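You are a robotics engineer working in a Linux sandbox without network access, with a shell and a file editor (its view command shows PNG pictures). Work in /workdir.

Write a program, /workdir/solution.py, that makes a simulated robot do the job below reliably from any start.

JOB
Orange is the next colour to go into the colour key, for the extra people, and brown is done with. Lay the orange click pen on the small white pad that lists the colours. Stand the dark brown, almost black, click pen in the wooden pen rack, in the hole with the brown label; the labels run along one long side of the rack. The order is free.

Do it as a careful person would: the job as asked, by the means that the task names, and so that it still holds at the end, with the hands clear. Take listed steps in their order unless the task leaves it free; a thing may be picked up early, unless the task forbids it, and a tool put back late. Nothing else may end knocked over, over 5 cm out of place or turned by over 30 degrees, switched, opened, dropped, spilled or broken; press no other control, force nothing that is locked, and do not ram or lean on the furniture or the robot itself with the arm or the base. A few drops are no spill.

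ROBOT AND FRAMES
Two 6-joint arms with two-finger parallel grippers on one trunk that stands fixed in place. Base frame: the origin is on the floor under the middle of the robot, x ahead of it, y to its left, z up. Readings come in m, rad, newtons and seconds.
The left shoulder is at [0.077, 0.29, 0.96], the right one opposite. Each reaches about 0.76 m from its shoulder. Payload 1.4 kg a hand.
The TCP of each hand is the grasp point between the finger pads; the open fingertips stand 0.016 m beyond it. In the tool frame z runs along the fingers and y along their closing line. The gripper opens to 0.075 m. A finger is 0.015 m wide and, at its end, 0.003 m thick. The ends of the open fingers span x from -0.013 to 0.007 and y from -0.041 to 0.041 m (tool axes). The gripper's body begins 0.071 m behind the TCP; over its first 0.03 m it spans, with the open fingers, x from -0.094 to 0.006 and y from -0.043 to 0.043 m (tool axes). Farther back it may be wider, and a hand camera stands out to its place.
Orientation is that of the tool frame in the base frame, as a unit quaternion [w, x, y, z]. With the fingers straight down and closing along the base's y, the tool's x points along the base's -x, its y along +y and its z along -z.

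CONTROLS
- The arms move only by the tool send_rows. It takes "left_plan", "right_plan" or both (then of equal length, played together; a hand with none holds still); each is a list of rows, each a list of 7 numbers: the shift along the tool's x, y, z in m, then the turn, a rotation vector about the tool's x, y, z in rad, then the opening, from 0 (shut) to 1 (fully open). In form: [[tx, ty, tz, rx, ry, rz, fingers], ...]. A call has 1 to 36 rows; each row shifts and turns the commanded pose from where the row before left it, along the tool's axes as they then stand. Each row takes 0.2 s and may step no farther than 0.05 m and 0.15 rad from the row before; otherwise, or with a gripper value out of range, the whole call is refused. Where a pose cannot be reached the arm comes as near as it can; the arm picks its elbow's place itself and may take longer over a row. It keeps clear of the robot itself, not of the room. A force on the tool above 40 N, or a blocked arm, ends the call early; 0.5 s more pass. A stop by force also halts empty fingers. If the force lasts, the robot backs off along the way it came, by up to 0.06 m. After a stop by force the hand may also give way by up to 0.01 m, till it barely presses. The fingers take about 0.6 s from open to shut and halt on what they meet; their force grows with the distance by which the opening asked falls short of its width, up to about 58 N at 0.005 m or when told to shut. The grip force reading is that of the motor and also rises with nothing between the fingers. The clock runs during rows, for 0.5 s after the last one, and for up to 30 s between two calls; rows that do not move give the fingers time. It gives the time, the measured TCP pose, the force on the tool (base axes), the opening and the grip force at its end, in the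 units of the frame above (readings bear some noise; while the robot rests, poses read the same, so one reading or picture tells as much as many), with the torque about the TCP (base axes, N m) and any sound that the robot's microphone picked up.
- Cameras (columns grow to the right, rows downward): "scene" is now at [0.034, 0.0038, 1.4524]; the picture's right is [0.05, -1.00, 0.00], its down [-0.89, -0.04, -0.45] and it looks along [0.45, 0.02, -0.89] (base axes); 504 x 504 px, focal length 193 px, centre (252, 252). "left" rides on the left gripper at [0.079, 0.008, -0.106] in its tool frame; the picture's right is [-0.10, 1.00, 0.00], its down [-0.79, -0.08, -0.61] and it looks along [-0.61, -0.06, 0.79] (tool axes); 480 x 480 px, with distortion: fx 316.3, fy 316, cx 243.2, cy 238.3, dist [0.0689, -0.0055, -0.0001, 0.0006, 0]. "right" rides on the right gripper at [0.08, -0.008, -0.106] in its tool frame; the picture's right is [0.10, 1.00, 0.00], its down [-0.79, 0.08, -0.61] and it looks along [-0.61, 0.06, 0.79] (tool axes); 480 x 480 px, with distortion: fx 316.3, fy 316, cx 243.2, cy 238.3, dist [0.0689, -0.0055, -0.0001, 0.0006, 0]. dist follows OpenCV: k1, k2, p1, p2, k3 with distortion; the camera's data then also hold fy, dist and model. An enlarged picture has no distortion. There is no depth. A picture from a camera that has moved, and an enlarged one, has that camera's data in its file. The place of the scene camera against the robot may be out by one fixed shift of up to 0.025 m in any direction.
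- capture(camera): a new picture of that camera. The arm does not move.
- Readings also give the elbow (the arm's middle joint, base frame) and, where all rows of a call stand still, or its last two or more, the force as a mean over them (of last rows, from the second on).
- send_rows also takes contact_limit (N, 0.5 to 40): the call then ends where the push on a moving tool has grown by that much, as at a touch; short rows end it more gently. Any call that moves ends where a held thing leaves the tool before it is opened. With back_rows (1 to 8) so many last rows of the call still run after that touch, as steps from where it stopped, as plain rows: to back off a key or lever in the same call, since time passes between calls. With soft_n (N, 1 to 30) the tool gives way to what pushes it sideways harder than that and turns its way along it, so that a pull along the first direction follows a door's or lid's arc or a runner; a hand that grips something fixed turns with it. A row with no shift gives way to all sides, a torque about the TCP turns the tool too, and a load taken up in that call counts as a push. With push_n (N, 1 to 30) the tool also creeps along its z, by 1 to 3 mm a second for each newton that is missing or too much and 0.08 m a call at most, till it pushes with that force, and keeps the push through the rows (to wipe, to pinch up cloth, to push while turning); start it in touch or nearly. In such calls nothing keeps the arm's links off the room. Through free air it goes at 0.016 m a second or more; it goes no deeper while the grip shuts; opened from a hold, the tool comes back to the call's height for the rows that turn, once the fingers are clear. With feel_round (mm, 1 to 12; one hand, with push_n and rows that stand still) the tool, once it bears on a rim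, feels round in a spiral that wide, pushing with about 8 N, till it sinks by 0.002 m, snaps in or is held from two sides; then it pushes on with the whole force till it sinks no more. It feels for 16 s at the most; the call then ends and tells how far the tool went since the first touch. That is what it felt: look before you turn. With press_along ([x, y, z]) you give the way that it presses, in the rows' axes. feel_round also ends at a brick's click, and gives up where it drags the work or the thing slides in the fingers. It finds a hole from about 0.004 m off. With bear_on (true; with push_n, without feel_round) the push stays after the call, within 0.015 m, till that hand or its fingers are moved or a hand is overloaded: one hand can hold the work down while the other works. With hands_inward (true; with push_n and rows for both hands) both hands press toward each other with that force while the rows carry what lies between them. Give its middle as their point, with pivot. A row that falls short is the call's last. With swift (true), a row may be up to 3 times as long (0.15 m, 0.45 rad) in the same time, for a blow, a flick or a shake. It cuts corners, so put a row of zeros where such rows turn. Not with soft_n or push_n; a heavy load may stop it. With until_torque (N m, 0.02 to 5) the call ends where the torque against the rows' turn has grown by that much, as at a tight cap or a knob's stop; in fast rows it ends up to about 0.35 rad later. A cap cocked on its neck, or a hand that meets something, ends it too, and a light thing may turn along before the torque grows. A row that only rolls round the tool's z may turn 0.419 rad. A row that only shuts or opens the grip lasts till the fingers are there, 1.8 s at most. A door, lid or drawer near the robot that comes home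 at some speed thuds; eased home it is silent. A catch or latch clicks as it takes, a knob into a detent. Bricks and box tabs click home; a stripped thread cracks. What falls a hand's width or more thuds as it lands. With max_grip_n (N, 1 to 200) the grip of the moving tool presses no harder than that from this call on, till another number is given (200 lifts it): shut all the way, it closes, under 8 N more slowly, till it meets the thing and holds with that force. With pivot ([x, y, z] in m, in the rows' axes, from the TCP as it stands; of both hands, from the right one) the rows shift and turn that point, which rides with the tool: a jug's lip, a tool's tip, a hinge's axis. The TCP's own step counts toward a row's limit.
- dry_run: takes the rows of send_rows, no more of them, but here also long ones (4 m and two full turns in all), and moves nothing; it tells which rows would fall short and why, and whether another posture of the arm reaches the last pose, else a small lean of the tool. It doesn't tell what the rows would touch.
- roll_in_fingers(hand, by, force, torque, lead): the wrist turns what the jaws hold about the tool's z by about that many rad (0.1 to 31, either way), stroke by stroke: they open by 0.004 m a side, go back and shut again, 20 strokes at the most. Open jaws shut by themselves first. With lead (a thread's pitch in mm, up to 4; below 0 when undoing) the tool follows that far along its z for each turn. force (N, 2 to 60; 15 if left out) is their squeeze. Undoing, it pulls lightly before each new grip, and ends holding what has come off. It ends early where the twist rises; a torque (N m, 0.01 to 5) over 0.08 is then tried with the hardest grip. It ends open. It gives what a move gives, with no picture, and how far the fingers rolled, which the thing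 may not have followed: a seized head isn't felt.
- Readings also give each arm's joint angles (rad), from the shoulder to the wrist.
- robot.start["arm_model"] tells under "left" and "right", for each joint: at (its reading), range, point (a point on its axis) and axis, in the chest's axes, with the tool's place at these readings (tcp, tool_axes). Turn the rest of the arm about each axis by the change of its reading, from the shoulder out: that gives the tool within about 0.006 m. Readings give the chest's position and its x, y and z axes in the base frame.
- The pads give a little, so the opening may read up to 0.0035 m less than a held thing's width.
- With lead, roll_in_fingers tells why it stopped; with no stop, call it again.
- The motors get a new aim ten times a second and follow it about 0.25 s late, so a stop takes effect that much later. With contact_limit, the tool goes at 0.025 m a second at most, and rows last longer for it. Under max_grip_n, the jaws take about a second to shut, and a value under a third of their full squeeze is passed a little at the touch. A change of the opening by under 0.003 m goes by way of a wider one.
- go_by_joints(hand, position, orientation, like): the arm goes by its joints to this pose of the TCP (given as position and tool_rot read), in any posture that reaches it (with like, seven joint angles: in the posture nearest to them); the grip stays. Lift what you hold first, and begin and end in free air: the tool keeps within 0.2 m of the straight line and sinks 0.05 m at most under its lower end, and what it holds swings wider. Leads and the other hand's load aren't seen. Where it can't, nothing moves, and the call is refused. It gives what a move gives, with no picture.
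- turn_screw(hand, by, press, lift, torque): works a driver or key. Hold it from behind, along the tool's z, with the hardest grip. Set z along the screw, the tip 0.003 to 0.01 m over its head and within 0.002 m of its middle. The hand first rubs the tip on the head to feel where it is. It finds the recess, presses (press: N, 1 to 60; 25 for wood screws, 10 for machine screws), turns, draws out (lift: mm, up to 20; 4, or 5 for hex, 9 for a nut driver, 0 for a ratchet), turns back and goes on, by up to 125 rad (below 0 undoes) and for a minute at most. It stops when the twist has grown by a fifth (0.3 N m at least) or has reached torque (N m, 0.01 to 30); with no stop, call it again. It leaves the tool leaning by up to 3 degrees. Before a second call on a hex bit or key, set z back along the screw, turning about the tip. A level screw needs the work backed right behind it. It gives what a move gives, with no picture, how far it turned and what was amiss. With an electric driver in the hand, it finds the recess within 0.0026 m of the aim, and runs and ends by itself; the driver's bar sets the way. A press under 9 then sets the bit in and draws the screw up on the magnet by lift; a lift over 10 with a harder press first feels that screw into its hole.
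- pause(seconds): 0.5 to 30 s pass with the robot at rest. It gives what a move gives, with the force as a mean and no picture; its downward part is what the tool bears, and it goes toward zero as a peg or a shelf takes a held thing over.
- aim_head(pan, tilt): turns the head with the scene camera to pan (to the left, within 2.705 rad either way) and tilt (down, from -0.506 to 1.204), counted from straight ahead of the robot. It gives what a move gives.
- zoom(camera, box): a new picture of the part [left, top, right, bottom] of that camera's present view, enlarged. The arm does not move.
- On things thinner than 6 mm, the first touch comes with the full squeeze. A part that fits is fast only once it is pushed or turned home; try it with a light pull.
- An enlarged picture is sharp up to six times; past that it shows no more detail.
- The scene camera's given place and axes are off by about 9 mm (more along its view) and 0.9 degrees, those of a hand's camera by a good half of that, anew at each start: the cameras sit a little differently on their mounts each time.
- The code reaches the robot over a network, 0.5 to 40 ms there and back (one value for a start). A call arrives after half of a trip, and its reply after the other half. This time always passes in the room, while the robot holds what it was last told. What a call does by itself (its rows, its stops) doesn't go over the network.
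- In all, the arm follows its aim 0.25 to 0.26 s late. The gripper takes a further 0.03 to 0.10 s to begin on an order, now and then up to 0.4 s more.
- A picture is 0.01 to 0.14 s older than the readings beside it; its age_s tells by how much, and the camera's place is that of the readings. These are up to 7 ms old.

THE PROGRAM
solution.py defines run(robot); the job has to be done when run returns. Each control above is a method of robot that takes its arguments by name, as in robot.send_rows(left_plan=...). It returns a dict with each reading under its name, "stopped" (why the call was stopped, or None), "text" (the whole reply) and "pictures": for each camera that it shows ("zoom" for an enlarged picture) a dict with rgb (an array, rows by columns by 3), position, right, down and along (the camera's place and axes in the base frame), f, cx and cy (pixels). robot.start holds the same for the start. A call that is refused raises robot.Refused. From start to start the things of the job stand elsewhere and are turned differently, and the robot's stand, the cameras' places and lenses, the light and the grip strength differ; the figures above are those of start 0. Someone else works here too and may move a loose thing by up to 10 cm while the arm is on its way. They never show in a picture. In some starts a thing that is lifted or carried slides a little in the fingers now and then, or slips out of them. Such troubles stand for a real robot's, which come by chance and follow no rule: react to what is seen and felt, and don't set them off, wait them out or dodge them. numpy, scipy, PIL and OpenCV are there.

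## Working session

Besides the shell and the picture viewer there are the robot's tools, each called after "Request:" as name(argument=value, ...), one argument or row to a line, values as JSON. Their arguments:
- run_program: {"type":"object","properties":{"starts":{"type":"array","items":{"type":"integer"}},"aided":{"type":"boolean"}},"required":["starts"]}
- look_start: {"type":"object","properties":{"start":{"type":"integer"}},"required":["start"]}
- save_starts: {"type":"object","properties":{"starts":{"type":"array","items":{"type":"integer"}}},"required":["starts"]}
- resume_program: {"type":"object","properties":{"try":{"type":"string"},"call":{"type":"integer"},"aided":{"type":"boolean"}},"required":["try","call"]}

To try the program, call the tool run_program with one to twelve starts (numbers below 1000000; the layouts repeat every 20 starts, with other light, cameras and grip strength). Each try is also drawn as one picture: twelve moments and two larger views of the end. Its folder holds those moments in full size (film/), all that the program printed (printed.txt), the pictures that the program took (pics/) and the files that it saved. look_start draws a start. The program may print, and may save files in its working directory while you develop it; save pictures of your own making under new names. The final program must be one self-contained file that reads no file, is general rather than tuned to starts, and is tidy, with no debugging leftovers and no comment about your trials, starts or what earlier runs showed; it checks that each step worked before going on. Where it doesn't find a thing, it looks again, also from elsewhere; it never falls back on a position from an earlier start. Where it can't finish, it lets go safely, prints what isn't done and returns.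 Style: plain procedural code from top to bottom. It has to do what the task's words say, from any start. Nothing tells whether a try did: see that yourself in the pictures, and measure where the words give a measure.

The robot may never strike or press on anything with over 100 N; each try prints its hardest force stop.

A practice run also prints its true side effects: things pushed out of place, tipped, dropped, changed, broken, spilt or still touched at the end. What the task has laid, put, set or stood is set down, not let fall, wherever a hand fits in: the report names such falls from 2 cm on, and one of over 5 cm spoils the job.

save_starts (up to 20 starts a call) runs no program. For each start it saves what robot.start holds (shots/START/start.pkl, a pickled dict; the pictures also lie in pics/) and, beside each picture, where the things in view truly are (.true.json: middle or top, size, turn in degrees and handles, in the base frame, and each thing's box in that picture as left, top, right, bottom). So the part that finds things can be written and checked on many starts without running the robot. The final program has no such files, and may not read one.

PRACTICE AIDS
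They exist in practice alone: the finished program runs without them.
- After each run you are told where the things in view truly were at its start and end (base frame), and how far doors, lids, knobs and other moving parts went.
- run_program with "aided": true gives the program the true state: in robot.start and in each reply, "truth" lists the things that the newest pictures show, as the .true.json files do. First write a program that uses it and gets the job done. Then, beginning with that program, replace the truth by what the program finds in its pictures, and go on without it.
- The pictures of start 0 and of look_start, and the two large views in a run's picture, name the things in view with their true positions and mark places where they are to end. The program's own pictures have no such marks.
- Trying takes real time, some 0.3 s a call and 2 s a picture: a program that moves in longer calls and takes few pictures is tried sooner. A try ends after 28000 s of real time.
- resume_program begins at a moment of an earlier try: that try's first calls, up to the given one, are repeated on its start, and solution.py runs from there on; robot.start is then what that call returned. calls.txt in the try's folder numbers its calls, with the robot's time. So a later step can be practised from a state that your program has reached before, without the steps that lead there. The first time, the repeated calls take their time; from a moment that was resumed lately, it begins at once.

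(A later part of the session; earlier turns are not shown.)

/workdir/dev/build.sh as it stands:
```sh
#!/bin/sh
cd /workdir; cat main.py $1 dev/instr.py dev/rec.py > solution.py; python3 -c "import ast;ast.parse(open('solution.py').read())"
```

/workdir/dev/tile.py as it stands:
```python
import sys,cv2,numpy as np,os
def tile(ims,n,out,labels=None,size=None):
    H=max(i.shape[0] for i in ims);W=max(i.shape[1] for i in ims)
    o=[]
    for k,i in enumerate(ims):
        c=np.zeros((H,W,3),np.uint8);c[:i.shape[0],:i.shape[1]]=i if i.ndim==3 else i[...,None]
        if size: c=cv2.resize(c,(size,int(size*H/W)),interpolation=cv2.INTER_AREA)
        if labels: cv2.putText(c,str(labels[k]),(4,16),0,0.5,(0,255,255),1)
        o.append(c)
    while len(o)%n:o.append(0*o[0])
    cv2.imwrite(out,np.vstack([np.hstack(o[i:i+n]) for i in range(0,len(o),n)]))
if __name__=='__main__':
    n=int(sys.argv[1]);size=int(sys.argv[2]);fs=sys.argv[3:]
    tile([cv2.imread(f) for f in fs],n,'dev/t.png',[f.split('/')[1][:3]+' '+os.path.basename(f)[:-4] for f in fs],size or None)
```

```bash
cd /workdir; sed -n 420,880p main.py
```

```text
    plain = ramp(tint, 0.48, 0.32)
    dark = plain * ramp(top, 135, 100)
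    return {"axes": u @ v, "place": np.array(picture["position"], float), "rgb": rgb,
            "focal": np.array([picture["f"], picture.get("fy", picture["f"])]),
            "centre": np.array([picture["cx"], picture["cy"]]), "dist": picture.get("dist", [0, 0])[:2],
            "seen": np.ones_like(top), "wood": wood.astype(np.float32), "light": np.log(r + g + b + 20),
            "plain": plain * ramp((r - b) / (top + 12), 0.3, 0.2) + dark * ramp((r - b) / (top + 12), 0.2, 0.3),
            "dark": dark, "grey": dark * ramp((r - b) / (top + 12), 0.2, 0.08) * ramp(tint, 0.3, 0.2),
            "slate": ramp(tint, 0.40, 0.22) * ramp(top, 110, 80),
            "white": ramp(tint, 0.27, 0.19) * ramp(top, 95, 130), "pale": ramp(r, 130, 150) * ramp(b, 55, 75),
            "gaudy": np.maximum(ramp(np.maximum(g, b) - r, 10, 28), ramp(r - 2.5 * g, 10, 40)),
            "orange": ramp(np.log(np.maximum(r - b, 1)), 4.0, 5.25) * ramp(np.abs(g / (r + 1) - 0.5), 0.22, 0.14)}


def project(view, points):
    v = (points - view["place"]) @ view["axes"].T
    x = v[..., :2] / np.maximum(v[..., 2:], 1e-3)
    r2 = np.minimum(np.sum(x * x, -1, keepdims=True), 4)
    return x * (1 + view["dist"][0] * r2 + view["dist"][1] * r2 ** 2) * view["focal"] + view["centre"]


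def rays(view, pixels):
    x = bent = (pixels - view["centre"]) / view["focal"]
    for _ in range(5):
        r2 = np.sum(x * x, -1, keepdims=True)
        x = bent / (1 + view["dist"][0] * r2 + view["dist"][1] * r2 ** 2)
    return np.concatenate([x, np.ones_like(x[..., :1])], -1) @ view["axes"]


def at_height(origin, directions, z):
    return origin + directions * (z - origin[2]) / directions[..., 2:]


def sample(view, points, *layers):
    """The layers' values where the points show in the picture, and 0 outside of it."""
    pixels = (project(view, points) - 0.5).astype(np.float32).reshape(len(points), -1, 2)
    values = [cv2.remap(view[name], pixels, None, cv2.INTER_LINEAR) for name in layers]
    return [v.reshape(points.shape[:-1] + v.shape[2:]) for v in values]


def spots(z, step, near=None, reach=None):
    """A grid of points at a height: all over the map, or round a place."""
    low, high = MAP_ORIGIN, MAP_ORIGIN + CELL * (np.array(MAP_SHAPE) - 0.5)
    if near is not None:
        low, high = near[:2] - reach, near[:2] + reach
    x, y = np.meshgrid(np.arange(low[0], high[0], step), np.arange(low[1], high[1], step), indexing="ij")
    return np.stack([x, y, np.full_like(x, z)], -1)


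def with_yaws(points, yaws):
    index = grid(np.arange(len(points)), np.arange(len(yaws)))
    return np.c_[points[index[:, 0], :2], yaws[index[:, 1]]]


def zoom_on(job, camera, view, point, times):
    """An enlarged picture round a point, taken from where the view was taken."""
    size = view["rgb"].shape[0]
    half = round(size / times / 2)
    u, v = (int(c) for c in np.clip(project(view, point), half, size - half))
    picture = call(job, "zoom", camera=camera, box=[u - half, v - half, u + half, v + half])["pictures"]["zoom"]
    return dict(make_view(picture), axes=view["axes"], place=view["place"].copy())


def hide(view, parts, margin):
    """Mark as not seen what lies behind parts of the robot, each given by some of its pixels."""
    hidden = np.zeros(view["seen"].shape, np.uint8)
    for pixels in parts:
        cv2.fillConvexPoly(hidden, cv2.convexHull(pixels.clip(-9999, 9999).astype(np.int32)), 1)
    view["seen"] = 1 - cv2.dilate(hidden, np.ones((margin, margin))).astype(np.float32)


def scene_view(job):
    """The desk as the head sees it, pieced together from enlarged pictures."""
    size = job["head"]["rgb"].shape[0]
    side = size // 4
    tiles = [[call(job, "zoom", camera="scene", box=[u, v, u + side, v + side])["pictures"]["zoom"]
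              for u in size // 2 - 3 * side // 2 + side * np.arange(3).astype(object)]
             for v in (size // 2 - side, size // 2)]
    rgb = np.vstack([np.hstack([tile["rgb"] for tile in row]) for row in tiles])
    view = dict(make_view(dict(tiles[0][0], rgb=rgb)), axes=job["head"]["axes"], place=job["head"]["place"].copy())
    hide(view, [project(view, placed(hand_points(FULL_OPENING), *tool_pose(job, arm))) for arm in job["arms"].values()], 61)
    return view


def grain_map(view, reach=np.inf):
    """The wood grain seen from straight above, and where it is seen."""
    cells = spots(DESK, CELL)
    light, wood, seen = sample(view, cells, "light", "wood", "seen")
    usable = (wood * seen > 0.9) & (np.linalg.norm(cells - view["place"], axis=-1) < reach)
    usable = cv2.erode(usable.astype(np.uint8), np.ones((5, 5))).astype(np.float32)

    def smooth(image, sigma):
        return cv2.GaussianBlur(image * usable, (0, 0), sigma) / (cv2.GaussianBlur(usable, (0, 0), sigma) + 1e-4)

    band = smooth(light, 1) - smooth(light, 4)
    return band / np.sqrt(smooth(band * band, 8) + 1e-4) * usable, usable


def match_grain(job, view, reach):
    """Places on the desk as a view has them, and where the map has the same grain."""
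    grain, usable = grain_map(view, 3.3 * (view["place"][2] - DESK))
    half = 16
    edge = half + reach
    whole = cv2.blur(usable, (2 * half + 1,) * 2)[edge:-edge, edge:-edge] > 0.8
    step = int(np.clip(np.sqrt(whole.sum() / 150), 6, 24))
    pairs = []
    for i, j in np.argwhere(whole[::step, ::step]) * step + edge:
        fit = cv2.matchTemplate(job["grain"][i - edge:i + edge + 1, j - edge:j + edge + 1],
                                grain[i - half:i + half + 1, j - half:j + half + 1], cv2.TM_CCORR)
        a, b = np.unravel_index(fit.argmax(), fit.shape)
        if 0 < a < 2 * reach and 0 < b < 2 * reach and fit[a, b] > 0.15 * (2 * half + 1) ** 2:
            fine = [(t[2] - t[0]) / (2 * (2 * t[1] - t[0] - t[2])) for t in (fit[a - 1:a + 2, b], fit[a, b - 1:b + 2])]
            pairs.append([[i, j], [i + a + fine[0] - reach, j + b + fine[1] - reach]])
    if len(pairs) < 12:
        return None
    pairs = np.array(pairs)
    agree = cv2.findHomography(pairs[:, 0], pairs[:, 1], cv2.RANSAC, 2.5 if reach > 20 else 1.2, maxIters=5000)[1]
    pairs = pairs[agree[:, 0] > 0] * CELL + MAP_ORIGIN
    return (np.c_[pairs[:, 0], np.full(len(pairs), DESK)], pairs[:, 1]) if len(pairs) >= 10 else None


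def register(job, view):
    """The view with its camera's true pose in the map, or None if the grain does not tell it."""
    axes, place = view["axes"], view["place"]
    for reach in (48, 10, 4):
        matches = match_grain(job, view, reach)
        if matches is None:
            return None
        sight = (matches[0] - view["place"]) @ view["axes"].T @ axes

        def misfit(x):
            hits = at_height(place + x[3:], sight @ matrix(x[:3]).T, DESK)
            return np.r_[(hits[:, :2] - matches[1]).ravel() / 0.0005, x[:3] / 0.04, x[3:] / 0.015]

        fit = least_squares(misfit, np.zeros(6), loss="soft_l1")
        view = dict(view, axes=axes @ matrix(fit.x[:3]).T, place=place + fit.x[3:])
    sure = len(sight) >= 20 and np.sqrt(np.mean(fit.fun[:-6] ** 2)) < 2
    return view if sure and np.linalg.norm(fit.x[:3]) < 12 * DEG and np.linalg.norm(fit.x[3:]) < 0.06 else None


def find_fingertips(view):
    """The point midway between the open fingers' ends, in the camera's frame, or None."""
    big = cv2.resize(view["rgb"], None, fx=3, fy=3, interpolation=cv2.INTER_CUBIC)
    own = np.median(big[-150:], (0, 1))
    big *= own.mean() / own
    grey = (np.ptp(big, axis=-1) < 8 + 0.2 * big.max(-1)) & (big.mean(-1) < 2.2 * own.mean() + 15)
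    labels = cv2.connectedComponents(cv2.morphologyEx(grey.astype(np.uint8), cv2.MORPH_OPEN, np.ones((5, 5))))[1]
    hand = (labels > 0) & (np.bincount(labels[-300:].ravel(), minlength=labels.max() + 1) > 20000)[labels]
    pixels = []
    for left, right in ((300, 720), (740, 1200)):
        rows, columns = np.nonzero(hand[420:, left:right])
        if len(rows) == 0:
            return None
        pixels.append([columns[rows < rows.min() + 9].mean() + left + 0.5, rows.min() + 420])
    a, b = rays(view, np.array(pixels) / 3)
    depth = np.linalg.lstsq(np.c_[-a, b], FINGERTIP_SPAN * view["tool"][:, 1], rcond=None)[0]
    skew = np.linalg.norm(b * depth[1] - a * depth[0] - FINGERTIP_SPAN * view["tool"][:, 1])
    return view["axes"] @ (a * depth[0] + b * depth[1]) / 2 if skew < 0.002 else None


def hand_view(job, arm):
    picture = call(job, "capture", camera=arm["name"])["pictures"][arm["name"]]
    return dict(make_view(picture), tool=read_pose(job, arm)[1])


def calibrate_eye(job, arm):
    """Find how the hand's camera sits on its mount, from two pictures of the fingers against bare desk."""
    places = spots(DESK + 0.17, 0.03, PARK[arm["name"]], 0.45).reshape(-1, 3)
    room = cv2.distanceTransform(job["bare"].astype(np.uint8), cv2.DIST_L2, 3) * CELL
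    behind_tips = room_at(room, places[:, None] + grid([0.1], [-0.09, 0.09], [0])).min(1)
    cost = (3 * ramp(behind_tips, 0.04, 0) + np.linalg.norm(places - PARK[arm["name"]], axis=-1)
            + 9 * ramp(slack_at(arm, places, np.tile(FINGERS_DOWN, (len(places), 1, 1))), 0.25, 0.1)
            + 9 * (places[:, 0] < PARK[arm["name"]][0]))
    found, arm["opening"] = [], FULL_OPENING
    for _ in range(8):
        spot = places[cost.argmin()]
        cost += np.linalg.norm(places - spot, axis=-1) < 0.05
        travel(job, arm, spot, FINGERS_DOWN)
        view = hand_view(job, arm)
        tips, rot = find_fingertips(view), view["axes"] @ view["tool"]
        if tips is None:
            continue
        place = tips - rot @ FINGERTIP_CORNER
        for other in found:
            if np.linalg.norm(other - place) < 0.0025:
                arm["eye"] = ((other + place) / 2, rot)
                return
        if np.linalg.norm(place - view["axes"] @ (read_pose(job, arm)[0] - view["place"])) < 0.03:
            found.append(place)
    raise Trouble(f"the {arm['name']} fingers do not show clearly")


def look(job, arm):
    """A picture of the hand's camera, placed in the map. It updates where the hand truly is."""
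    view = hand_view(job, arm)
    eye_place, eye_rot = arm["eye"]
    own = dict(view, axes=eye_rot, place=-eye_place @ eye_rot)
    opening = job["reading"][arm["name"] + "_width"]
    body = grid([0, view["rgb"].shape[1]], [project(own, np.array([0.0, 0.0, -0.056]))[1], view["rgb"].shape[0]])
    hide(view, [project(own, finger_corners(opening, side)) for side in (-1, 1)] + [body], 7)
    place, rot = tool_pose(job, arm)
    guess = dict(view, axes=eye_rot @ rot.T, place=place - rot @ eye_rot.T @ eye_place)
    view = register(job, guess)
    if view is None:
        return dict(guess, sure=False)
    place, rot = read_pose(job, arm)
    arm["shift"] = view["place"] + eye_place @ view["axes"] - place
    arm["twist"] = view["axes"].T @ eye_rot @ rot.T
    return dict(view, sure=True)


# ---------------------------------------------------------------- finding the things

def pen_radius(along):
    return np.interp(along, [-0.001, 0, 0.0114, 0.0115, 0.0415, 0.0416, 0.134, 0.135, 0.143, 0.144],
                     [0, 0.0015, 0.0042, 0.0052, 0.0052, 0.0049, 0.0049, 0.003, 0.003, 0])


def on_pen(view, tips, axes, along, across):
    """Points on the side of each pen that faces the camera, or beside the pen."""
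    side = unit(np.cross(axes, tips - PEN_MIDDLE * axes - view["place"]))
    bulge = np.sqrt(np.maximum(pen_radius(along) ** 2 - across ** 2, 0))
    return tips[:, None] + np.c_[-along, across, bulge] @ np.stack([axes, side, np.cross(axes, side)], 1)


def pen_strips(view, tips, axes):
    """Two measures of a layer along a stretch of each pen: its mean, and how it stands out from either side."""
    def strip(layer, first, last, count, across=(-0.002, 0, 0.002)):
        points = on_pen(view, tips, axes, *grid(np.linspace(first, last, count), across).T)
        values, seen = sample(view, points, layer, "seen")
        return (values * seen).sum(1) / np.maximum(seen.sum(1), 0.3 * seen.shape[1])

    def stands_out(layer, first, last, count):
        beside = [strip(layer, first, last, count, [side * 0.006, side * 0.008]) for side in (-1, 1)]
        return strip(layer, first, last, count, [-0.004, -0.002, 0, 0.002, 0.004]) - np.array(beside)

    return strip, stands_out


def lying_score(view, colour, tips, axes):
    """How well lying pens at these poses fit the picture, from 0 to about 1."""
    strip, stands_out = pen_strips(view, tips, axes)
    grip = np.maximum(stands_out("dark", 0.014, 0.040, 6), stands_out("grey", 0.014, 0.040, 6))
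    if colour == "orange":
        barrel = stands_out("orange", 0.043, 0.091, 10)
    else:
        darker = ramp(-stands_out("light", 0.043, 0.091, 8), 0.15, 0.65) * strip("plain", 0.043, 0.091, 8)
        barrel = np.maximum(stands_out("plain", 0.043, 0.130, 12), darker)
    grip, barrel = ([0.8, 0.2] @ np.sort(sides, 0) for sides in (grip, barrel))
    joint = strip("grey", 0.034, 0.0405, 4) - strip("grey", 0.0425, 0.049, 4)
    ends = (strip("plain", 0.001, 0.007, 4, [0]) - strip("plain", -0.007, -0.001, 4, [0])
            + strip("plain", 0.136, 0.142, 4, [0]) - strip("plain", 0.146, 0.152, 4, [0])) / 2
    way = strip("grey", 0.014, 0.040, 6) - strip("grey", 0.103, 0.129, 6)
    other = sum(strip(layer, 0.045, 0.130, 12, [-0.004, -0.002, 0, 0.002, 0.004])
                for layer in (["gaudy"] if colour == "orange" else ["gaudy", "orange"]))
    both = np.minimum(grip, barrel)
    return 0.5 * both + 0.1 * (grip + barrel + joint + ends + way) * ramp(both, 0, 0.3) - other


def grip_score(view, tips, axes):
    """How well the grey grips of held pens at these poses fit the picture, from 0 to about 1."""
    strip, stands_out = pen_strips(view, tips, axes)
    ends = (strip("slate", 0.0125, 0.020, 4) - strip("slate", 0.003, 0.0105, 4, [0])
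            + strip("slate", 0.033, 0.0405, 4) - strip("slate", 0.0425, 0.050, 4)) / 2
    return 0.6 * stands_out("slate", 0.013, 0.040, 7).mean(0) + 0.4 * ends


def outline_score(view, tips, axes, first, last):
    """How much the colour changes across both edges of a stretch of these pens, from 0 to 1."""
    along, side = grid(np.arange(first, last, 0.003), [-1, 1]).T
    inside, outside = (np.log(12 + sample(view, on_pen(view, tips, axes, along, side * (pen_radius(along) + margin)),
                                          "rgb")[0]) for margin in (-0.0008, 0.0008))
    return np.tanh(np.linalg.norm(inside - outside, axis=-1) / 0.6).mean(1)


def find_held_pen(views, guess, reach):
    """The upright pen near the guess, from two views of its lower half, or None."""
    def pose(x):
        axes = unit(guess["axis"] + x[..., 3:] @ np.eye(3)[:2])
        return x[..., :3] + 0.027 * axes, axes

    def score(x, outline):
        scores = [grip_score(view, *pose(x)) + (outline and outline_score(view, *pose(x), 0.004, 0.068))
                  for view in views]
        return np.min(scores, 0) + np.mean(scores, 0)

    offsets = np.arange(-reach, reach + 0.001, 0.0025)
    starts = grid(offsets, offsets, offsets[::2], [0], [0]) + np.r_[guess["tip"] - 0.027 * guess["axis"], 0, 0]
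    x = search(lambda c: score(c, 0), starts, [0.0015, 0.0015, 0.002, 0.08, 0.08], count=5)[0]
    x = polish(lambda c: score(c, 1), x, [0.0005, 0.0005, 0.001, 0.03, 0.03])[0]
    if min(grip_score(view, *pose(x[None]))[0] for view in views) < 0.35:
        return None
    return dict(zip(("tip", "axis"), pose(x)))


def standing_score(view, hole):
    """How much darker the rim behind a hole is than the rest of it, as where a pen stands in front."""
    turn = np.arange(-180, 180, 4) * DEG
    rim = hole + 0.0135 * heading(yaw_of(hole - view["place"]) + turn)
    light, seen = sample(view, rim, "light", "seen")
    return (np.median(light) - np.percentile(light[np.abs(turn) < 40 * DEG], 25)) * seen.min()


def surface_at(job, point):
    on_pad = job["pad"] is not None and np.all(np.abs(in_thing(job["pad"], point)) < PAD_HALF)
    return DESK + PAD_THICKNESS * on_pad


def find_pen(job, view, colour, near=None):
    """The lying pen of that colour, or None. The search starts from the grey grips, anywhere or near a place."""
    points = spots(DESK + PEN_RADIUS, 0.003, near, 0.07)
    grey, seen = sample(view, points, "grey", "seen")
    grips = points[(cv2.blur(grey * seen, (3, 3)) > 0.4) & (cv2.blur(grey, (13, 13)) < 0.6)]

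    def pose(x, surface):
        axes = heading(x[..., 2])
        return x * [1, 1, 0] + (surface + PEN_RADIUS) * UP + 0.027 * axes, axes

    steps = [0.0015, 0.0015, 1.5 * DEG]
    x, score = search(lambda c: lying_score(view, colour, *pose(c, DESK)),
                      with_yaws(grips, np.arange(0, 360, 4) * DEG), steps, count=20)
    if score < (0.55 if colour == "brown" and near is None else 0.3):
        return None
    tip, axis = pose(x, DESK)
    surface = surface_at(job, tip - PEN_MIDDLE * axis)
    if surface > DESK:
        x[:2] = at_height(view["place"], tip - 0.027 * axis - view["place"], surface + PEN_RADIUS)[:2]
        tip, axis = pose(polish(lambda c: lying_score(view, colour, *pose(c, surface)), x, steps)[0], surface)
    return {"tip": tip, "axis": axis}


def pad_score(view, poses):
    """How well the pad's outline fits, from -1 to 1: white just inside of its edges, and not outside."""
    def ring(margin):
        (a, b), along = PAD_HALF + margin, np.linspace(-0.85, 0.85, 9)
        local = np.r_[grid(along * a, [b]), grid(along * a, [-b]), grid([a], along * b), grid([-a], along * b)]
        return sample(view, on_thing(poses, local, DESK + PAD_THICKNESS), "white", "seen")

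    total = 0
    for margin in (0.0015, 0.005):
        (inside, seen_in), (outside, seen_out) = ring(-margin), ring(margin)
        total = total + ((inside - outside - 0.5) * seen_in * seen_out).mean(1)
    return total


def find_pad(view, near=None):
    """The pad's x, y and the yaw of its long side, or None. Near a known place, part of it may be hidden."""
    points = spots(DESK + PAD_THICKNESS, 0.005, near, 0.15)
    white, seen = sample(view, points, "white", "seen")
    blank = cv2.morphologyEx(white * seen, cv2.MORPH_CLOSE, np.ones((5, 5)))
    middles = points[cv2.blur(blank, (15, 15)) > 0.5 * cv2.blur(seen, (15, 15)) + 0.05]
    starts = with_yaws(middles, np.arange(0, 180, 5) * DEG)
    pose, score = search(lambda c: pad_score(view, c), starts if near is None else np.r_[starts, [near]],
                         [0.002, 0.002, 2 * DEG])
    return pose if score > (0.45 if near is None else 0.18) else None


def rack_score(view, poses, z, across):
    """How much lighter the rack's top is than its holes, that far to both sides of their edges."""
    ways = np.array([[1, 0], [-1, 0], [0, 1], [0, -1]])
    edges = (ways * HOLE_HALF)[:, None] + ways[:, None, ::-1] * np.array([-0.003, 0, 0.003])[:, None]
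    light = []
    for offset in (across, -across):
        local = (np.c_[HOLES, 0 * HOLES][:, None, None] + edges + offset * ways[:, None]).reshape(-1, 2)
        value, seen = sample(view, on_thing(poses, local, z), "light", "seen")
        light.append(np.where(seen > 0.99, value, np.nan).reshape(len(poses), 8, 4, 3))
    contrast = np.nan_to_num(np.clip(light[0] - light[1], 0, 1.3)).mean(3)
    return (contrast.min(2) + contrast.mean(2)).mean(1) / 2


def refine_rack(view, pose):
    """The rack's best pose near the given one, and its score."""
    rough = polish(lambda c: rack_score(view, c, RACK_TOP, 0.003), pose, [0.002, 0.002, 1.5 * DEG])[0]
    offsets = grid(*[np.arange(-3, 4) * 0.001] * 2, [0])
    return search(lambda c: rack_score(view, c, RACK_TOP, 0.0008), np.r_[pose + offsets, rough + offsets],
                  [0.0005, 0.0005, 0.3 * DEG], count=3)


def find_rack(view):
    """The rack's x, y and the yaw of its long side, or None."""
    points = spots(RACK_TOP, 0.004)
    pale, white = sample(view, points, "pale", "white")
    wooden = (pale > 0.5) & (white < 0.5)
    middles = points[wooden & (cv2.blur(wooden.astype(np.float32), (7, 7)) < 0.93)]
    pose, score = search(lambda c: rack_score(view, c, RACK_TOP, 0.004),
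                         with_yaws(middles, np.arange(0, 180, 4) * DEG), [0.002, 0.002, 2 * DEG], count=30)
    if score < 0.3:
        return None
    shifts = on_thing(pose, grid(HOLES[2:7] - HOLES[4], [0]), pose[2])
    return max((refine_rack(view, shifted) for shifted in shifts), key=lambda r: r[1])[0]


def brown_hole(view, rack):
    """The middle of the opening of the hole with the brown label, or None if no such label shows."""
    side = np.sign(in_thing(rack, view["place"])[1])
    local = grid(HOLES, [side * RACK_HALF[1]])[:, None] + grid([-0.006, 0, 0.006], [0])
    band, text = (np.median(sample(view, on_thing(rack, local.reshape(-1, 2), RACK_TOP - depth).reshape(8, 3, 3),
                                   "rgb")[0], 1) for depth in (0.0135, 0.020))
    paper = np.median(text.max(1))
    r, g, b = (band / paper).T
    brown = (r > 0.15) & (r < 0.55) & (g > 0.38 * r) & (g < 0.8 * r) & (b < 0.65 * r)
    if np.sum((g > r) | (b > r)) < 2 or not brown.any():
        return None
    return on_thing(rack, grid(HOLES[brown], [0]), RACK_TOP)[r[brown].argmin()]


def calibrate_head(job, view, rack):
    """Correct the head camera's height, which sets the map's scale, by the spacing of the holes."""
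    def pose(x):
        way = x[:, :3] * [1, 1, 0] + RACK_TOP * UP - view["place"]
        return np.c_[(view["place"] + way * (1 + x[:, 3:] / way[:, 2:]))[:, :2], x[:, 2]]

    x = polish(lambda c: rack_score(view, pose(c), RACK_TOP + c[:, 3:], 0.0008), np.r_[rack, 0],
               [0.0004, 0.0004, 0.2 * DEG, 0.008])[0]
    job["head"]["place"][2] -= x[3]


def find_bare_desk(view):
    """The cells of the map in which the desk's deep red wood shows."""
    cells = spots(DESK, CELL)
    (r, _, b), orange = np.moveaxis(sample(view, cells, "rgb")[0], -1, 0), sample(view, cells, "orange")[0]
    blue = cv2.blur((b + 4) / (r + 4), (3, 3))
    wood = sample(view, cells, "wood")[0] > 0.5
    other = (blue > np.median(blue[wood]) + 0.17) | (orange > 0.8)
    return cv2.morphologyEx(other.astype(np.uint8), cv2.MORPH_OPEN, np.ones((3, 3))) == 0


def note_things(job, view):
    """Add to the job those of the missing things that this view shows."""
    if job["hole"] is None:
        rack = find_rack(view)
        if rack is not None:
            job.update(rack=rack, hole=brown_hole(view, rack))
    if job["pad"] is None:
        job["pad"] = find_pad(view)
    if job["standing"] is not None and job["hole"] is not None and not job["stands"]:
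        job.update(standing=job["hole"], stands=standing_score(view, job["hole"]) > 0.5)
    for colour in ("orange",) if job["stands"] else ("orange", "brown"):
        job["pens"][colour] = job["pens"][colour] or find_pen(job, view, colour)
    if job["pens"]["brown"] is not None:
        job["standing"] = None


def all_found(job):
    return (all(thing is not None for thing in (job["pad"], job["hole"], job["pens"]["orange"]))
            and (job["stands"] or job["pens"]["brown"] is not None))


def survey(job):
    """Park both hands and find all the things anew."""
    for arm in job["arms"].values():
        park(job, arm)
    view = scene_view(job)
    rack = None if job["calibrated"] else find_rack(view)
    if rack is not None:
        calibrate_head(job, zoom_on(job, "scene", job["head"], np.r_[rack[:2], RACK_TOP], 5), rack)
        view["place"], job["calibrated"] = job["head"]["place"].copy(), True
    job.update(grain=grain_map(view)[0], bare=find_bare_desk(view), rack=None, hole=None, pad=None, stands=False,
               pens={"orange": None, "brown": None})
    note_things(job, view)
```

```bash
cd /workdir; sed -n 880,1312p main.py
```

```text
def look_around(job):
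    """Seek what the head has not found with the hands' cameras, from several places."""
    for arm in job["arms"].values():
        arm["opening"] = FULL_OPENING
        for place in LOOKOUTS * [1, np.sign(PARK[arm["name"]][1]), 1]:
            if not all_found(job):
                travel(job, arm, place, FINGERS_DOWN)
                view = look(job, arm)
                if view["sure"]:
                    note_things(job, view)
        park(job, arm)


def new_job(robot):
    job = {"robot": robot, "reading": robot.start, "rack": None, "standing": None, "calibrated": False,
           "detours": {"orange": 0, "brown": 0},
           "arms": {hand: read_arm(robot.start, hand) for hand in ("right", "left")}}
    for arm in job["arms"].values():
        reset_command(job, arm)
    call(job, "aim_head", pan=0.0, tilt=1.03)
    job["head"] = make_view(call(job, "capture", camera="scene")["pictures"]["scene"])
    return job


# ---------------------------------------------------------------- planning

def all_grasps():
    """Ways to hold a pen: its tip towards the camera or away, the hand's lean along it, the place held."""
    flip, lean, hold = grid([1, -1], np.arange(-35, 26, 5) * DEG, [0.025, 0.04, 0.055, 0.07, 0.08, 0.105]).T
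    axis, back = flip[:, None] * about(1, -lean)[..., 0], -about(1, -lean)[..., 2]
    return {"frame": pen_frame(axis, back), "tip": PINCH + hold[:, None] * axis,
            "cost": 0.5 * (lean / (25 * DEG)) ** 2 + 0.7 * ((hold - PEN_MIDDLE) / 0.04) ** 2,
            "upends": (flip > 0) & (lean > 14 * DEG) & (hold > 0.075) & (hold < 0.09)}


def chosen(options, index):
    return {key: value[index] for key, value in options.items()}


def lying(middle, yaw, roll):
    """A level pen, with the hand rolled about it by that much."""
    axis = heading(yaw)
    return {"tip": middle + PEN_MIDDLE * axis, "frame": pen_frame(axis, UP) @ about(0, roll)}


def tool_for(grasp, pen):
    rot = pen["frame"] @ np.swapaxes(grasp["frame"], -1, -2)
    return pen["tip"] - rotated(rot, grasp["tip"]), rot


def pose_cost(job, arm, place, rot, rise):
    """How tight it is to come straight down to these poses; infinite where it cannot be done."""
    slack = np.minimum(slack_at(arm, place, rot), slack_at(arm, place + rise * UP, rot))
    cost, able = np.full(slack.shape, np.inf), slack > 0.08
    points = hand_points(PICK_OPENING)
    cloud = placed(points, place[able], rot[able])
    gap, height = rack_gap(job, cloud).min(-1), cloud[:, points[:, 2] < -0.05, 2].min(-1) - DESK
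    as_read = placed(points[points[:, 2] < -0.07], place[able] - arm["shift"], arm["twist"].T @ rot[able])
    trunk = np.maximum(as_read[..., 0] - TRUNK_FRONT, as_read[..., 2] - TRUNK_TOP).min(-1)
    tight = (ramp(slack[able], 0.35, 0.08) ** 2 + ramp(gap, 0.035, 0.006) ** 2 + ramp(height, 0.04, 0.022) ** 2
             + ramp(trunk, 0.03, 0.005) ** 2)
    cost[able] = np.where((gap > 0.006) & (height > 0.022) & (trunk > 0.005), 3 * tight, np.inf)
    return cost


def cost_table(job, arm, grasps, pens, rise=HOVER):
    """The cost of each grasp (rows) at each pose of the pen (columns)."""
    return np.array([pose_cost(job, arm, *tool_for(chosen(grasps, i), pens), rise) + pens["cost"]
                     for i in range(len(grasps["tip"]))])


def room_map(job, pen):
    """For each cell of the map, how far it is to the desk's edge or to anything but this pen."""
    bare = job["bare"].astype(np.uint8)
    ends = (pen_points(pen["tip"], pen["axis"])[[0, -1], :2] - MAP_ORIGIN) / CELL
    cv2.line(bare, *(tuple(int(c) for c in end[::-1]) for end in ends), 1, 26)
    return cv2.distanceTransform(bare, cv2.DIST_L2, 3) * CELL


def room_at(room, points):
    cells = np.clip(((points[..., :2] - MAP_ORIGIN) / CELL).astype(int), 0, np.array(MAP_SHAPE) - 1)
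    return room[cells[..., 0], cells[..., 1]]


def pick_costs(job, arm, grasps, pen):
    """For each grasp, the cost of taking the lying pen with it, and the best roll of the hand."""
    rolls = np.array([0, -7, 7, -14, 14]) * DEG
    poses = dict(lying(middle_of(pen), np.full(len(rolls), yaw_of(pen["axis"])), rolls), cost=(rolls / (9 * DEG)) ** 2)
    table = cost_table(job, arm, grasps, poses)
    beside = grid([0], [-PICK_OPENING / 2, PICK_OPENING / 2], [PINCH[2]])
    room = room_at(room_map(job, pen), placed(beside, *tool_for(grasps, chosen(poses, 0)))).min(-1)
    return table.min(1) + grasps["cost"] + 3 * ramp(room, 0.012, 0), rolls[table.argmin(1)]


def pad_goals(job):
    """Ways for the pen to lie on the pad: best in its middle and along its long side."""
    u, v, turn, roll = grid([-0.015, 0, 0.015], [-0.015, 0, 0.015], np.arange(0, 360, 15) * DEG,
                            np.arange(-24, 25, 8) * DEG).T
    middles = on_thing(job["pad"], np.c_[u, v], DESK + PAD_THICKNESS + PEN_RADIUS)
    cost = 1.5 * np.sin(turn) ** 2 + (u ** 2 + 2 * v ** 2) / 0.02 ** 2 + (roll / (18 * DEG)) ** 2
    return dict(lying(middles, job["pad"][2] + turn, roll), cost=cost)


def hole_goals(job):
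    """Ways for the pen to stand in its hole: the side that the hand comes from, and how near the bottom."""
    side, short = grid(np.arange(-130, -60, 5) * DEG, [0.001, 0.007, 0.014]).T
    return {"tip": job["hole"] + (short - HOLE_DEPTH)[:, None] * UP, "frame": pen_frame(-UP, heading(side)),
            "cost": ((side + 95 * DEG) / (30 * DEG)) ** 2 + short / 0.005}


def desk_goals(job, pen):
    """Ways for the pen to lie on bare desk, well clear of the edge and of other things."""
    places = with_yaws(spots(0, 0.025, middle_of(pen), 0.2).reshape(-1, 3), np.arange(0, 360, 20) * DEG)
    middles = places * [1, 1, 0] + (DESK + PEN_RADIUS) * UP
    goals = lying(middles, places[:, 2], np.zeros(len(places)))
    body = pen_points(goals["tip"][:, None], goals["frame"][:, None, :, 0])
    room = np.minimum(room_at(room_map(job, pen), body), rack_gap(job, body) - 0.01).min(-1)
    goals["cost"] = 3 * ramp(room, 0.07, 0.025) ** 2 + 4 * np.linalg.norm(middles - middle_of(pen), axis=-1)
    return chosen(goals, np.nonzero(room > 0.025)[0])


def plan_move(job, colour):
    """The arm, grasp and roll with which to take the pen, and a place to lay it first if that is easier."""
    pen, grasps, right = job["pens"][colour], all_grasps(), job["arms"]["right"]
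    if colour == "orange":
        finish = cost_table(job, right, grasps, pad_goals(job), CARRY).min(1)
    else:
        finish = np.where(grasps["upends"], cost_table(job, right, grasps, hole_goals(job)).min(1), np.inf)
    costs, rolls = pick_costs(job, right, grasps, pen)
    k = (costs + finish).argmin()
    plans = [(costs[k] + finish[k], right, chosen(grasps, k), rolls[k], None)]
    stops, detour = desk_goals(job, pen), DETOUR_COST * (1 + 2 * job["detours"][colour])
    if plans[0][0] > detour + (finish + grasps["cost"]).min() and len(stops["cost"]):
        useful = np.argsort(finish + grasps["cost"])[:30 if colour == "orange" else 3]
        onward = (cost_table(job, right, chosen(grasps, useful), stops) + (finish + grasps["cost"])[useful, None]).min(0)
        stops = chosen(dict(stops, cost=onward), np.argsort(onward)[:150])
        for arm in job["arms"].values():
            costs, rolls = pick_costs(job, arm, grasps, pen)
            table = cost_table(job, arm, grasps, stops) + costs[:, None] + detour
            k, j = np.unravel_index(table.argmin(), table.shape)
            plans.append((table[k, j], arm, chosen(grasps, k), rolls[k], chosen(stops, j)))
    cost, *plan = min(plans, key=lambda p: p[0])
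    if np.isinf(cost):
        raise Trouble(f"there is no way to take the {colour} pen to its place")
    return plan


def best_goal(job, arm, goals):
    """The easiest of the goals for the pen as it now sits in the hand."""
    costs = pose_cost(job, arm, *tool_for(arm["held"], goals), CARRY) + goals["cost"]
    if not np.isfinite(costs).any():
        raise Trouble("the pen cannot be put down as it is held")
    return chosen(goals, costs.argmin())


def watching_pose(job, arm):
    """A pose from which the hand's camera looks at the hole from the side, past its own fingers."""
    side, slope, roll = grid(np.arange(50, 150, 10), [35, 40, 45, 50], [-30, -15, 0, 15, 30]).T * DEG
    sight = -heading(side) * np.cos(slope)[:, None] - UP * np.sin(slope)[:, None]
    right = unit(np.cross(UP, sight))
    axes = np.stack([right, np.cross(sight, right), sight], -1) @ about(2, roll) @ about(0, -16 * DEG)
    eye_place, eye_rot = arm["eye"]
    rot = axes @ eye_rot
    place = job["hole"] + 0.025 * UP - 0.28 * sight + axes @ eye_place
    liking = ((side - 90 * DEG) / (30 * DEG)) ** 2 + ((slope - 38 * DEG) / (12 * DEG)) ** 2 + (roll / (40 * DEG)) ** 2
    k = (np.minimum(pose_cost(job, arm, place, rot, 0), 99) + liking).argmin()
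    return place[k], rot[k]


# ---------------------------------------------------------------- the steps

def sure_look(job, arm):
    """A look that is placed in the map; from a little higher where the first shows too little grain."""
    for rise in (0, 0.02, 0.03):
        if rise:
            shift_by(job, arm, rise * UP)
        view = look(job, arm)
        if view["sure"]:
            return view
    raise Trouble(f"the {arm['name']} camera cannot tell where it is")


def pen_under_hand(job, view, colour, expected):
    pen = find_pen(job, view, colour, expected["tip"] - 0.027 * expected["axis"])
    if (pen is None or np.linalg.norm(middle_of(pen) - middle_of(expected)) > 0.02
            or angle_between(pen["axis"], expected["axis"]) > 10 * DEG):
        raise Trouble(f"the {colour} pen is not where it was")
    return pen


def take_pen(job, arm, colour, grasp, roll):
    def pose(of):
        return tool_for(grasp, lying(middle_of(of), yaw_of(of["axis"]), roll))

    pen = job["pens"][colour]
    place, rot = pose(pen)
    arm["opening"] = PICK_OPENING
    travel(job, arm, place + HOVER * UP, rot)
    pen = pen_under_hand(job, sure_look(job, arm), colour, pen)
    place, rot = pose(pen)
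    travel(job, arm, place + 2 * SKIM * UP, rot)
    for _ in range(4):
        settle(job, arm, place + SKIM * UP, rot)
        pen = pen_under_hand(job, look(job, arm), colour, pen)
        place, rot = pose(pen)
        at, turned = tool_pose(job, arm)
        if np.linalg.norm((at - place)[:2]) < 0.003 and np.linalg.norm(rotvec(turned @ rot.T)) < 3 * DEG:
            break
    if not touch_down(job, arm, place, rot, pen["tip"][2] - PEN_RADIUS):
        shift_by(job, arm, CARRY * UP)
        raise Trouble("something is in the fingers' way")
    set_grip(job, arm, 0)
    check_hold(job, arm)
    at, turned = tool_pose(job, arm)
    axis = unit(pen["axis"] @ turned * [1, 0, 1])
    arm["held"] = {"tip": (pen["tip"] - at) @ turned * [1, 0, 1], "frame": pen_frame(axis, -UP), "from": pen}
    shift_by(job, arm, CARRY * UP)
    check_hold(job, arm)


def release(job, arm, opening, way):
    """Open the fingers and draw them off that way."""
    set_grip(job, arm, opening)
    arm["held"] = None
    shift_by(job, arm, way)


def lay_down(job, arm, goal):
    """Lower the pen and let go once it rests at the goal. One that hangs askew levels out in a loose grip."""
    place, rot = tool_for(arm["held"], goal)
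    travel(job, arm, place + SKIM * UP, rot)
    look(job, arm)
    check_hold(job, arm)
    surface = goal["tip"][2] - PEN_RADIUS
    if not touch_down(job, arm, place, rot, surface):
        set_grip(job, arm, 0, LOOSE_GRIP)
        if not touch_down(job, arm, place, rot, surface):
            set_grip(job, arm, 0)
            shift_by(job, arm, CARRY * UP)
            raise Trouble("something is under the pen")
    release(job, arm, 0.022, 0.05 * UP)


def carry_over(job, arm, goal, height):
    place, rot = tool_for(arm["held"], goal)
    travel(job, arm, place + height * UP, rot)
    check_hold(job, arm)
    return look(job, arm)


def lay_on_desk(job, arm, goal, height):
    """Lay the pen down at the goal, unless the rack or the pad has come to be there."""
    pale, seen = sample(carry_over(job, arm, goal, height), spots(DESK, CELL), "pale", "seen")
    job["bare"] &= cv2.morphologyEx((pale * seen > 0.5).astype(np.uint8), cv2.MORPH_OPEN, np.ones((15, 15))) == 0
    if room_at(room_map(job, arm["held"]["from"]), pen_points(goal["tip"], goal["frame"][:, 0])).min() < 0.016:
        raise Trouble("the place on the desk is no longer free")
    lay_down(job, arm, goal)


def lay_on_pad(job, arm):
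    for _ in range(4):
        view = carry_over(job, arm, best_goal(job, arm, pad_goals(job)), CARRY)
        pad = find_pad(view, job["pad"])
        if pad is None:
            shift_by(job, arm, 0.06 * UP)
            pad = find_pad(look(job, arm), job["pad"])
        if pad is None:
            break
        moved = np.linalg.norm(pad[:2] - job["pad"][:2]) > 0.015
        job["pad"] = pad
        if not moved:
            return lay_down(job, arm, best_goal(job, arm, pad_goals(job)))
    raise Trouble("the pad is not where it was")


def watch_from_side(job, side_view):
    """An enlarged view of the hole from the left hand, lined up on the rack."""
    view = zoom_on(job, "left", side_view, job["hole"] + 0.03 * UP, 2)
    rack, score = refine_rack(view, job["rack"])
    error = on_thing(rack, in_thing(job["rack"], job["hole"][None]), RACK_TOP)[0] - job["hole"]
    if score < 0.2 or np.linalg.norm(error) > 0.012:
        raise Trouble("the rack is not where it was")
    return dict(view, place=view["place"] - error)


def watch_from_head(job):
    """An enlarged view of the hole from the head. It makes sure of the label and follows the rack."""
    view = zoom_on(job, "scene", job["head"], job["hole"] + 0.02 * UP, 6)
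    rack, score = refine_rack(view, job["rack"])
    hole = brown_hole(view, rack)
    if score < 0.3 or hole is None or np.linalg.norm(hole - job["hole"]) > 0.012:
        raise Trouble("the brown label is not where it was")
    job.update(rack=rack, hole=hole)
    return view


def measure_held_pen(job, arm, views):
    """Find the upright pen, and bring the arm's errors and the pen's seat in the fingers up to date."""
    (place, rot), held = tool_pose(job, arm), arm["held"]
    guess = {"tip": place + rot @ held["tip"], "axis": rot @ held["frame"][:, 0]}
    pen = find_held_pen(views, guess, 0.015) or find_held_pen(views, guess, 0.04)
    if pen is None:
        raise Trouble("the brown pen does not show above the rack")
    axis = unit(pen["axis"] @ rot * [1, 0, 1])
    turn = matrix(np.cross(rot @ axis, pen["axis"]))
    pinch = place + turn @ rot @ PINCH
    held.update(tip=PINCH + axis * ((pen["tip"] - pinch) @ pen["axis"]), frame=pen_frame(axis, -UP))
    arm["twist"] = turn @ arm["twist"]
    arm["shift"] = arm["shift"] + pen["tip"] - place - turn @ rot @ held["tip"]
    return pen


def stand_in_rack(job, arm, side_view):
    """Turn the pen upright, steer it down to the bottom of its hole, and let go."""
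    def pose(height):
        return tool_for(arm["held"], dict(goal, tip=job["hole"] + height * UP))

    goal = best_goal(job, arm, hole_goals(job))
    watch_from_side(job, side_view)
    travel(job, arm, *pose(0.04))
    for attempt in range(10):
        check_hold(job, arm)
        views = watch_from_head(job), watch_from_side(job, side_view)
        pen = measure_held_pen(job, arm, views)
        height, off = pen["tip"][2] - RACK_TOP, np.linalg.norm((pen["tip"] - job["hole"])[:2])
        tilt, leeway = angle_between(pen["axis"], -UP), 1 + attempt / 6
        if height < -0.006 and off < 0.005 and tilt < 5 * DEG:
            break
        if 0.002 < height < 0.016 and off < 0.0015 * leeway and tilt < 1.5 * DEG * leeway:
            glide(job, arm, *pose(-0.013))
            continue
        if height < 0.002:
            shift_by(job, arm, (0.012 - height) * UP)
        goal = best_goal(job, arm, hole_goals(job))
        settle(job, arm, *pose(0.01), tolerance=0.001)
    else:
        raise Trouble("the pen does not line up with its hole")
    place, rot = pose(best_goal(job, arm, hole_goals(job))["tip"][2] - RACK_TOP)
    glide(job, arm, place, rot)
    check_hold(job, arm)
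    if tool_pose(job, arm)[0][2] > place[2] + 0.01:
        raise Trouble("the pen does not go down into its hole")
    job["standing"] = job["hole"]
    release(job, arm, 0.036, -0.06 * rot[:, 2])


def start_watching(job):
    left = job["arms"]["left"]
    left["opening"] = FULL_OPENING
    travel(job, left, *watching_pose(job, left))
    return sure_look(job, left)


def move_pen(job, colour):
    """Take the pen to its place, or else to where it can be taken better."""
    if any(thing is None for thing in (job["pens"][colour], job["pad" if colour == "orange" else "hole"])):
        raise Trouble(f"the {colour} pen or its place is not to be seen")
    arm, grasp, roll, stop = plan_move(job, colour)
    side_view = start_watching(job) if colour == "brown" and stop is None else None
    take_pen(job, arm, colour, grasp, roll)
    if stop is not None:
        job["detours"][colour] += 1
        lay_on_desk(job, arm, stop, CARRY)
    elif colour == "orange":
        lay_on_pad(job, arm)
    else:
        stand_in_rack(job, arm, side_view)


def free_hands(job):
    """Lay down a pen that is still in a hand, and open fingers that are shut."""
    for arm in job["arms"].values():
        if arm["held"] is not None and holds_pen(job, arm):
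            place, rot = tool_pose(job, arm)
            lowest = placed(pen_points(arm["held"]["tip"], arm["held"]["frame"][:, 0]), place, rot)[:, 2].min()
            shift_by(job, arm, max(RACK_TOP + 0.025 - lowest, 0) * UP)
            lay_on_desk(job, arm, best_goal(job, arm, desk_goals(job, arm["held"]["from"])), HOVER)
        elif arm["opening"] == 0:
            release(job, arm, PICK_OPENING, 0.04 * UP)


def give_up(job, arm):
    """Lower a pen that is still in the hand till it touches something, let go of it, and park the hand."""
    if arm["opening"] == 0:
        place, rot = tool_pose(job, arm)
        down = [*(-0.01 * UP @ read_pose(job, arm)[1]).tolist(), 0, 0, 0, 0]
        rows = [down] * int(np.clip((place[2] - DESK) / 0.01, 1, 36))
        call(job, "send_rows", contact_limit=8, **{arm["name"] + "_plan": rows})
        reset_command(job, arm)
        release(job, arm, PICK_OPENING, -0.06 * rot[:, 2])
    park(job, arm)


def is_done(job, colour):
    pen = job["pens"][colour]
    if colour == "brown":
        return job["stands"]
    return (pen is not None and job["pad"] is not None
            and np.all(np.abs(in_thing(job["pad"], middle_of(pen))) < PAD_HALF - 0.028))


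def run(robot):
    job = new_job(robot)
    tries, undone = {"orange": 0, "brown": 0}, ["orange", "brown"]
    for _ in range(24):
        try:
            free_hands(job)
            survey(job)
            for arm in job["arms"].values():
                if arm["eye"] is None:
                    calibrate_eye(job, arm)
                    look(job, arm)
                    park(job, arm)
            if not all_found(job):
                look_around(job)
            undone = [colour for colour in tries if not is_done(job, colour)]
            open_tasks = [colour for colour in undone if tries[colour] < 8]
            if not open_tasks:
                break
            colour = min(open_tasks, key=lambda c: tries[c] // 3)
            tries[colour] += 1
            move_pen(job, colour)
        except Trouble as trouble:
            print(f"Looking again, as {trouble}.")
    for arm in job["arms"].values():
        try:
            give_up(job, arm)
        except Trouble as trouble:
            print(f"The {arm['name']} hand is not parked, as {trouble}.")
    for colour in undone:
        print(f"Not done: the {colour} pen is not in its place.")
```

```bash
cd /workdir; dev/build.sh; cat dev/instr.py; cat dev/rec.py; cat dev/off.py
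```

```text
# ---- dev instrumentation
def _truth(name):
    for n,k,r in reversed(_rec.log):
        if n!='tag' and 'truth' in r:
            for t in r['truth']:
                if t['name']==name: return np.array(t.get('centre') or t.get('top')), t['yaw'], t.get('tilt')
def _wrap(name, fmt):
    f=globals()[name]
    def g(*a,**k):
        r=f(*a,**k)
        try: T(name, fmt(r,*a,**k))
        except Exception as e: T(name,'fmt error',repr(e))
        return r
    globals()[name]=g
def _mm(v): return np.round(np.array(v)*1000,1)
def _deg(R): return np.round(rotvec(R)/DEG,1)
def _pen(p): return None if p is None else f"{_mm(middle_of(p))} {yaw_of(p['axis'])/DEG:.1f}"
def _pose(p): return None if p is None else f"{_mm(p[:2])} {p[2]/DEG:.1f}"
def _lk(r,job,arm):
    _rec.tag(('look',arm['name'],r['axes'],r['place'],r['sure'],r['seen']>0))
    return f"{arm['name']} sure={r['sure']} shift{_mm(arm['shift'])} twist{_deg(arm['twist'])} at{_mm(tool_pose(job,arm)[0])}"
_wrap('look',_lk)
_wrap('find_pen',lambda r,job,view,c,near=None:f"{c} {_pen(r)} {'' if r is None else round(float(lying_score(view,c,r['tip'][None],r['axis'][None])[0]),2)}")
_wrap('find_pad',lambda r,v,*a:f"{_pose(r)} {'' if r is None else round(float(pad_score(v,r[None])[0]),2)}")
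def _sv(r,job):
    _rec.tag(('survey',job['head']['axes'],job['head']['place'].copy(),job['rack'],job['hole'],job['pad'],job['pens']))
    return f"rack {_pose(job['rack'])} hole {job['hole']}"
_wrap('survey',_sv)
_wrap('calibrate_eye',lambda r,job,arm:f"{arm['name']} {_mm(arm['eye'][0])}")
_wrap('settle',lambda r,job,arm,p,R,*a,**k:f"miss{_mm(tool_pose(job,arm)[0]-p)} {_deg(tool_pose(job,arm)[1]@R.T)}")
_wrap('glide',lambda r,job,arm,p,R:f"miss{_mm(tool_pose(job,arm)[0]-p)} F{job['reading'][arm['name']+'_wrist_force']}")
_wrap('touch_down',lambda r,job,arm,p,R,s:f"miss{_mm(tool_pose(job,arm)[0]-p)} F{job['reading'][arm['name']+'_wrist_force']}")
_wrap('set_grip',lambda r,job,arm,o:f"{o} w{job['reading'][arm['name']+'_width']} f{job['reading'][arm['name']+'_grip_force']} at{_mm(tool_pose(job,arm)[0])}")
def _g(g):
    ax=g['frame'][:,0];f=np.sign(ax[0]);return f"f{f:+.0f} lean{np.degrees(np.arcsin(ax[2]*f)):.0f} s{(g['tip']-PINCH)@ax*1000:.0f} deep{-(g['tip']-PINCH)@g['frame'][:,2]*1000:.1f}"
_wrap('plan_move',lambda r,job,c:f"{c} {r[0]['name']} {_g(r[1])} roll{r[2]/DEG:.0f} "+('' if r[3] is None else f"via {_pen(dict(tip=r[3]['tip'],axis=r[3]['frame'][:,0]))}"))
_wrap('take_pen',lambda r,job,arm,*a:_g(arm['held']))
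_wrap('standing_score',lambda r,*a:f"{r:.2f}")
def _mh(r,job,arm,views):
    _rec.tag(('held',[(v['axes'],v['place'].copy()) for v in views],r,job['hole']))
    c=_truth('brown click pen')[0]-np.r_[_truth('brown rack hole')[0][:2],RACK_TOP] if _truth('brown click pen') else None
    return f"tip{_mm(r['tip']-job['hole'])} tilt{np.round(r['axis'][:2]/DEG,1)} err{None if c is None else _mm(r['tip']-0.067*r['axis']-job['hole']-c)} g{[round(float(grip_score(v,r['tip'][None],r['axis'][None])[0]),2) for v in views]} {_g(arm['held'])} shift{_mm(arm['shift'])}"
_wrap('measure_held_pen',_mh)
_wrap('watch_from_side',lambda r,job,sv:f"{refine_rack(r,job['rack'])[1]:.2f} {_mm(r['place']-sv['place'])}")
_wrap('watch_from_head',lambda r,job:f"{refine_rack(r,job['rack'])[1]:.2f} {_mm(job['hole'])}")
_print=print
def _tinit(s,*a):
    Exception.__init__(s,*a);T('TROUBLE',*a)
Trouble.__init__=_tinit


# ---- dev recorder
import pickle as _pickle, time as _time, traceback as _tb
def _slim(r):
    if not r.get('pictures'): return r
    return dict(r, pictures={c: dict(p, rgb=cv2.imencode('.jpg', p['rgb'][..., ::-1], [cv2.IMWRITE_JPEG_QUALITY, 98, cv2.IMWRITE_JPEG_SAMPLING_FACTOR, cv2.IMWRITE_JPEG_SAMPLING_FACTOR_444])[1]) for c, p in r['pictures'].items()})
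class _Rec:
    def __init__(s, robot):
        s._r = robot; s.start = robot.start; s.Refused = robot.Refused; s.log = [('start', {}, robot.start)]
    def __getattr__(s, n):
        def f(**k):
            r = getattr(s._r, n)(**k); s.log.append((n, k, _slim(r))); return r
        return f
    def tag(s, t): s.log.append(('tag', t, None))
_run = run
def run(robot):
    import sys
    np.set_printoptions(precision=4, suppress=True, linewidth=200)
    r = _Rec(robot); t = _time.time()
    with open('trace.txt', 'w', buffering=1) as f:
        globals()['_trace'] = f; globals()['_rec'] = r
        try: _run(r)
        except Exception: print(_tb.format_exc())
        finally: _pickle.dump(r.log, open('log.pkl', 'wb')); print('real', round(_time.time() - t), file=f)
def T(*a):
    print(len([1 for e in _rec.log if e[0] != 'tag']) - 1, *a, file=_trace)
import sys,pickle,time;sys.path[:0]=['.','dev']
from main import *
import main
np.set_printoptions(precision=4,suppress=True,linewidth=200)
from tile import tile
def events(d):
    """yield (kind, view, truthdict, ctx)"""
    log=pickle.load(open(d+'/log.pkl','rb'))
    for n,k,r in log:
        if n!='tag':
            for p in (r.get('pictures') or {}).values():
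                if p['rgb'].ndim<3: p['rgb']=cv2.imdecode(p['rgb'],1)[...,::-1].copy()
    return log
def tr(r): return {t['name']:t for t in r.get('truth',[])}
def draw_pen(view,pen,im=None,sc=1):
    im=np.clip(view['rgb'],0,255).astype(np.uint8)[...,::-1].copy() if im is None else im
    if sc!=1: im=cv2.resize(im,None,fx=sc,fy=sc,interpolation=cv2.INTER_CUBIC)
    if pen is None: return im
    al=np.r_[np.arange(0,0.143,0.004)];
    for sd in(-1,1):
        for p in project(view,on_pen(view,pen['tip'][None],pen['axis'][None],al,sd*pen_radius(al))[0]): cv2.circle(im,tuple(int(c) for c in p*sc),0,(0,255,0),1)
    for a in(0.0115,0.0415):
        ac=np.linspace(-0.005,0.005,5)
        for p in project(view,on_pen(view,pen['tip'][None],pen['axis'][None],a+0*ac,ac)[0]): cv2.circle(im,tuple(int(c) for c in p*sc),0,(0,255,255),1)
    return im
def looks(log):
    """hand views with their registered pose and a rebuilt seen mask"""
    last=None;i=0
    for n,k,r in log:
        if n!='tag': i+=1
        if n=='capture': last=(i-1,r)
        if n=='tag' and k[0]=='look':
            v=dict(make_view(last[1]['pictures'][k[1]]),axes=k[2],place=k[3],sure=k[4])
            if len(k)>5: v['seen']=k[5].astype(np.float32)
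            yield last[0],v,tr(last[1])
def surveys(log):
    i=0;z=[]
    for n,k,r in log:
        if n!='tag': i+=1
        if n=='zoom' and k['camera']=='scene' and k['box'][2]-k['box'][0]==126: z.append(r)
        if n=='tag' and k[0]=='survey':
            t=[r['pictures']['zoom'] for r in z[-6:]];T={}
            for r in z[-6:]: T.update(tr(r))
            rgb=np.vstack([np.hstack([x['rgb'] for x in t[j:j+3]]) for j in(0,3)])
            yield i-1,dict(make_view(dict(t[0],rgb=rgb)),axes=k[1],place=k[2]),T,k
def helds(log):
    """(call, [head view, side view], pen, hole, truth)"""
    i=-1;z=[];T={}
    for n,k,r in log:
        if n!='tag': i+=1;T.update(tr(r))
        if n=='zoom': z.append(r['pictures']['zoom'])
        if n=='tag' and k[0]=='held':
            yield i,[dict(make_view(p),axes=a,place=c) for p,(a,c) in zip(z[-2:],k[1])],k[2],k[3],dict(T)
def crop(im,c,h):
    u,v=(int(x) for x in np.clip(c,h,np.array(im.shape[1::-1])-h));return im[v-h:v+h,u-h:u+h]
```

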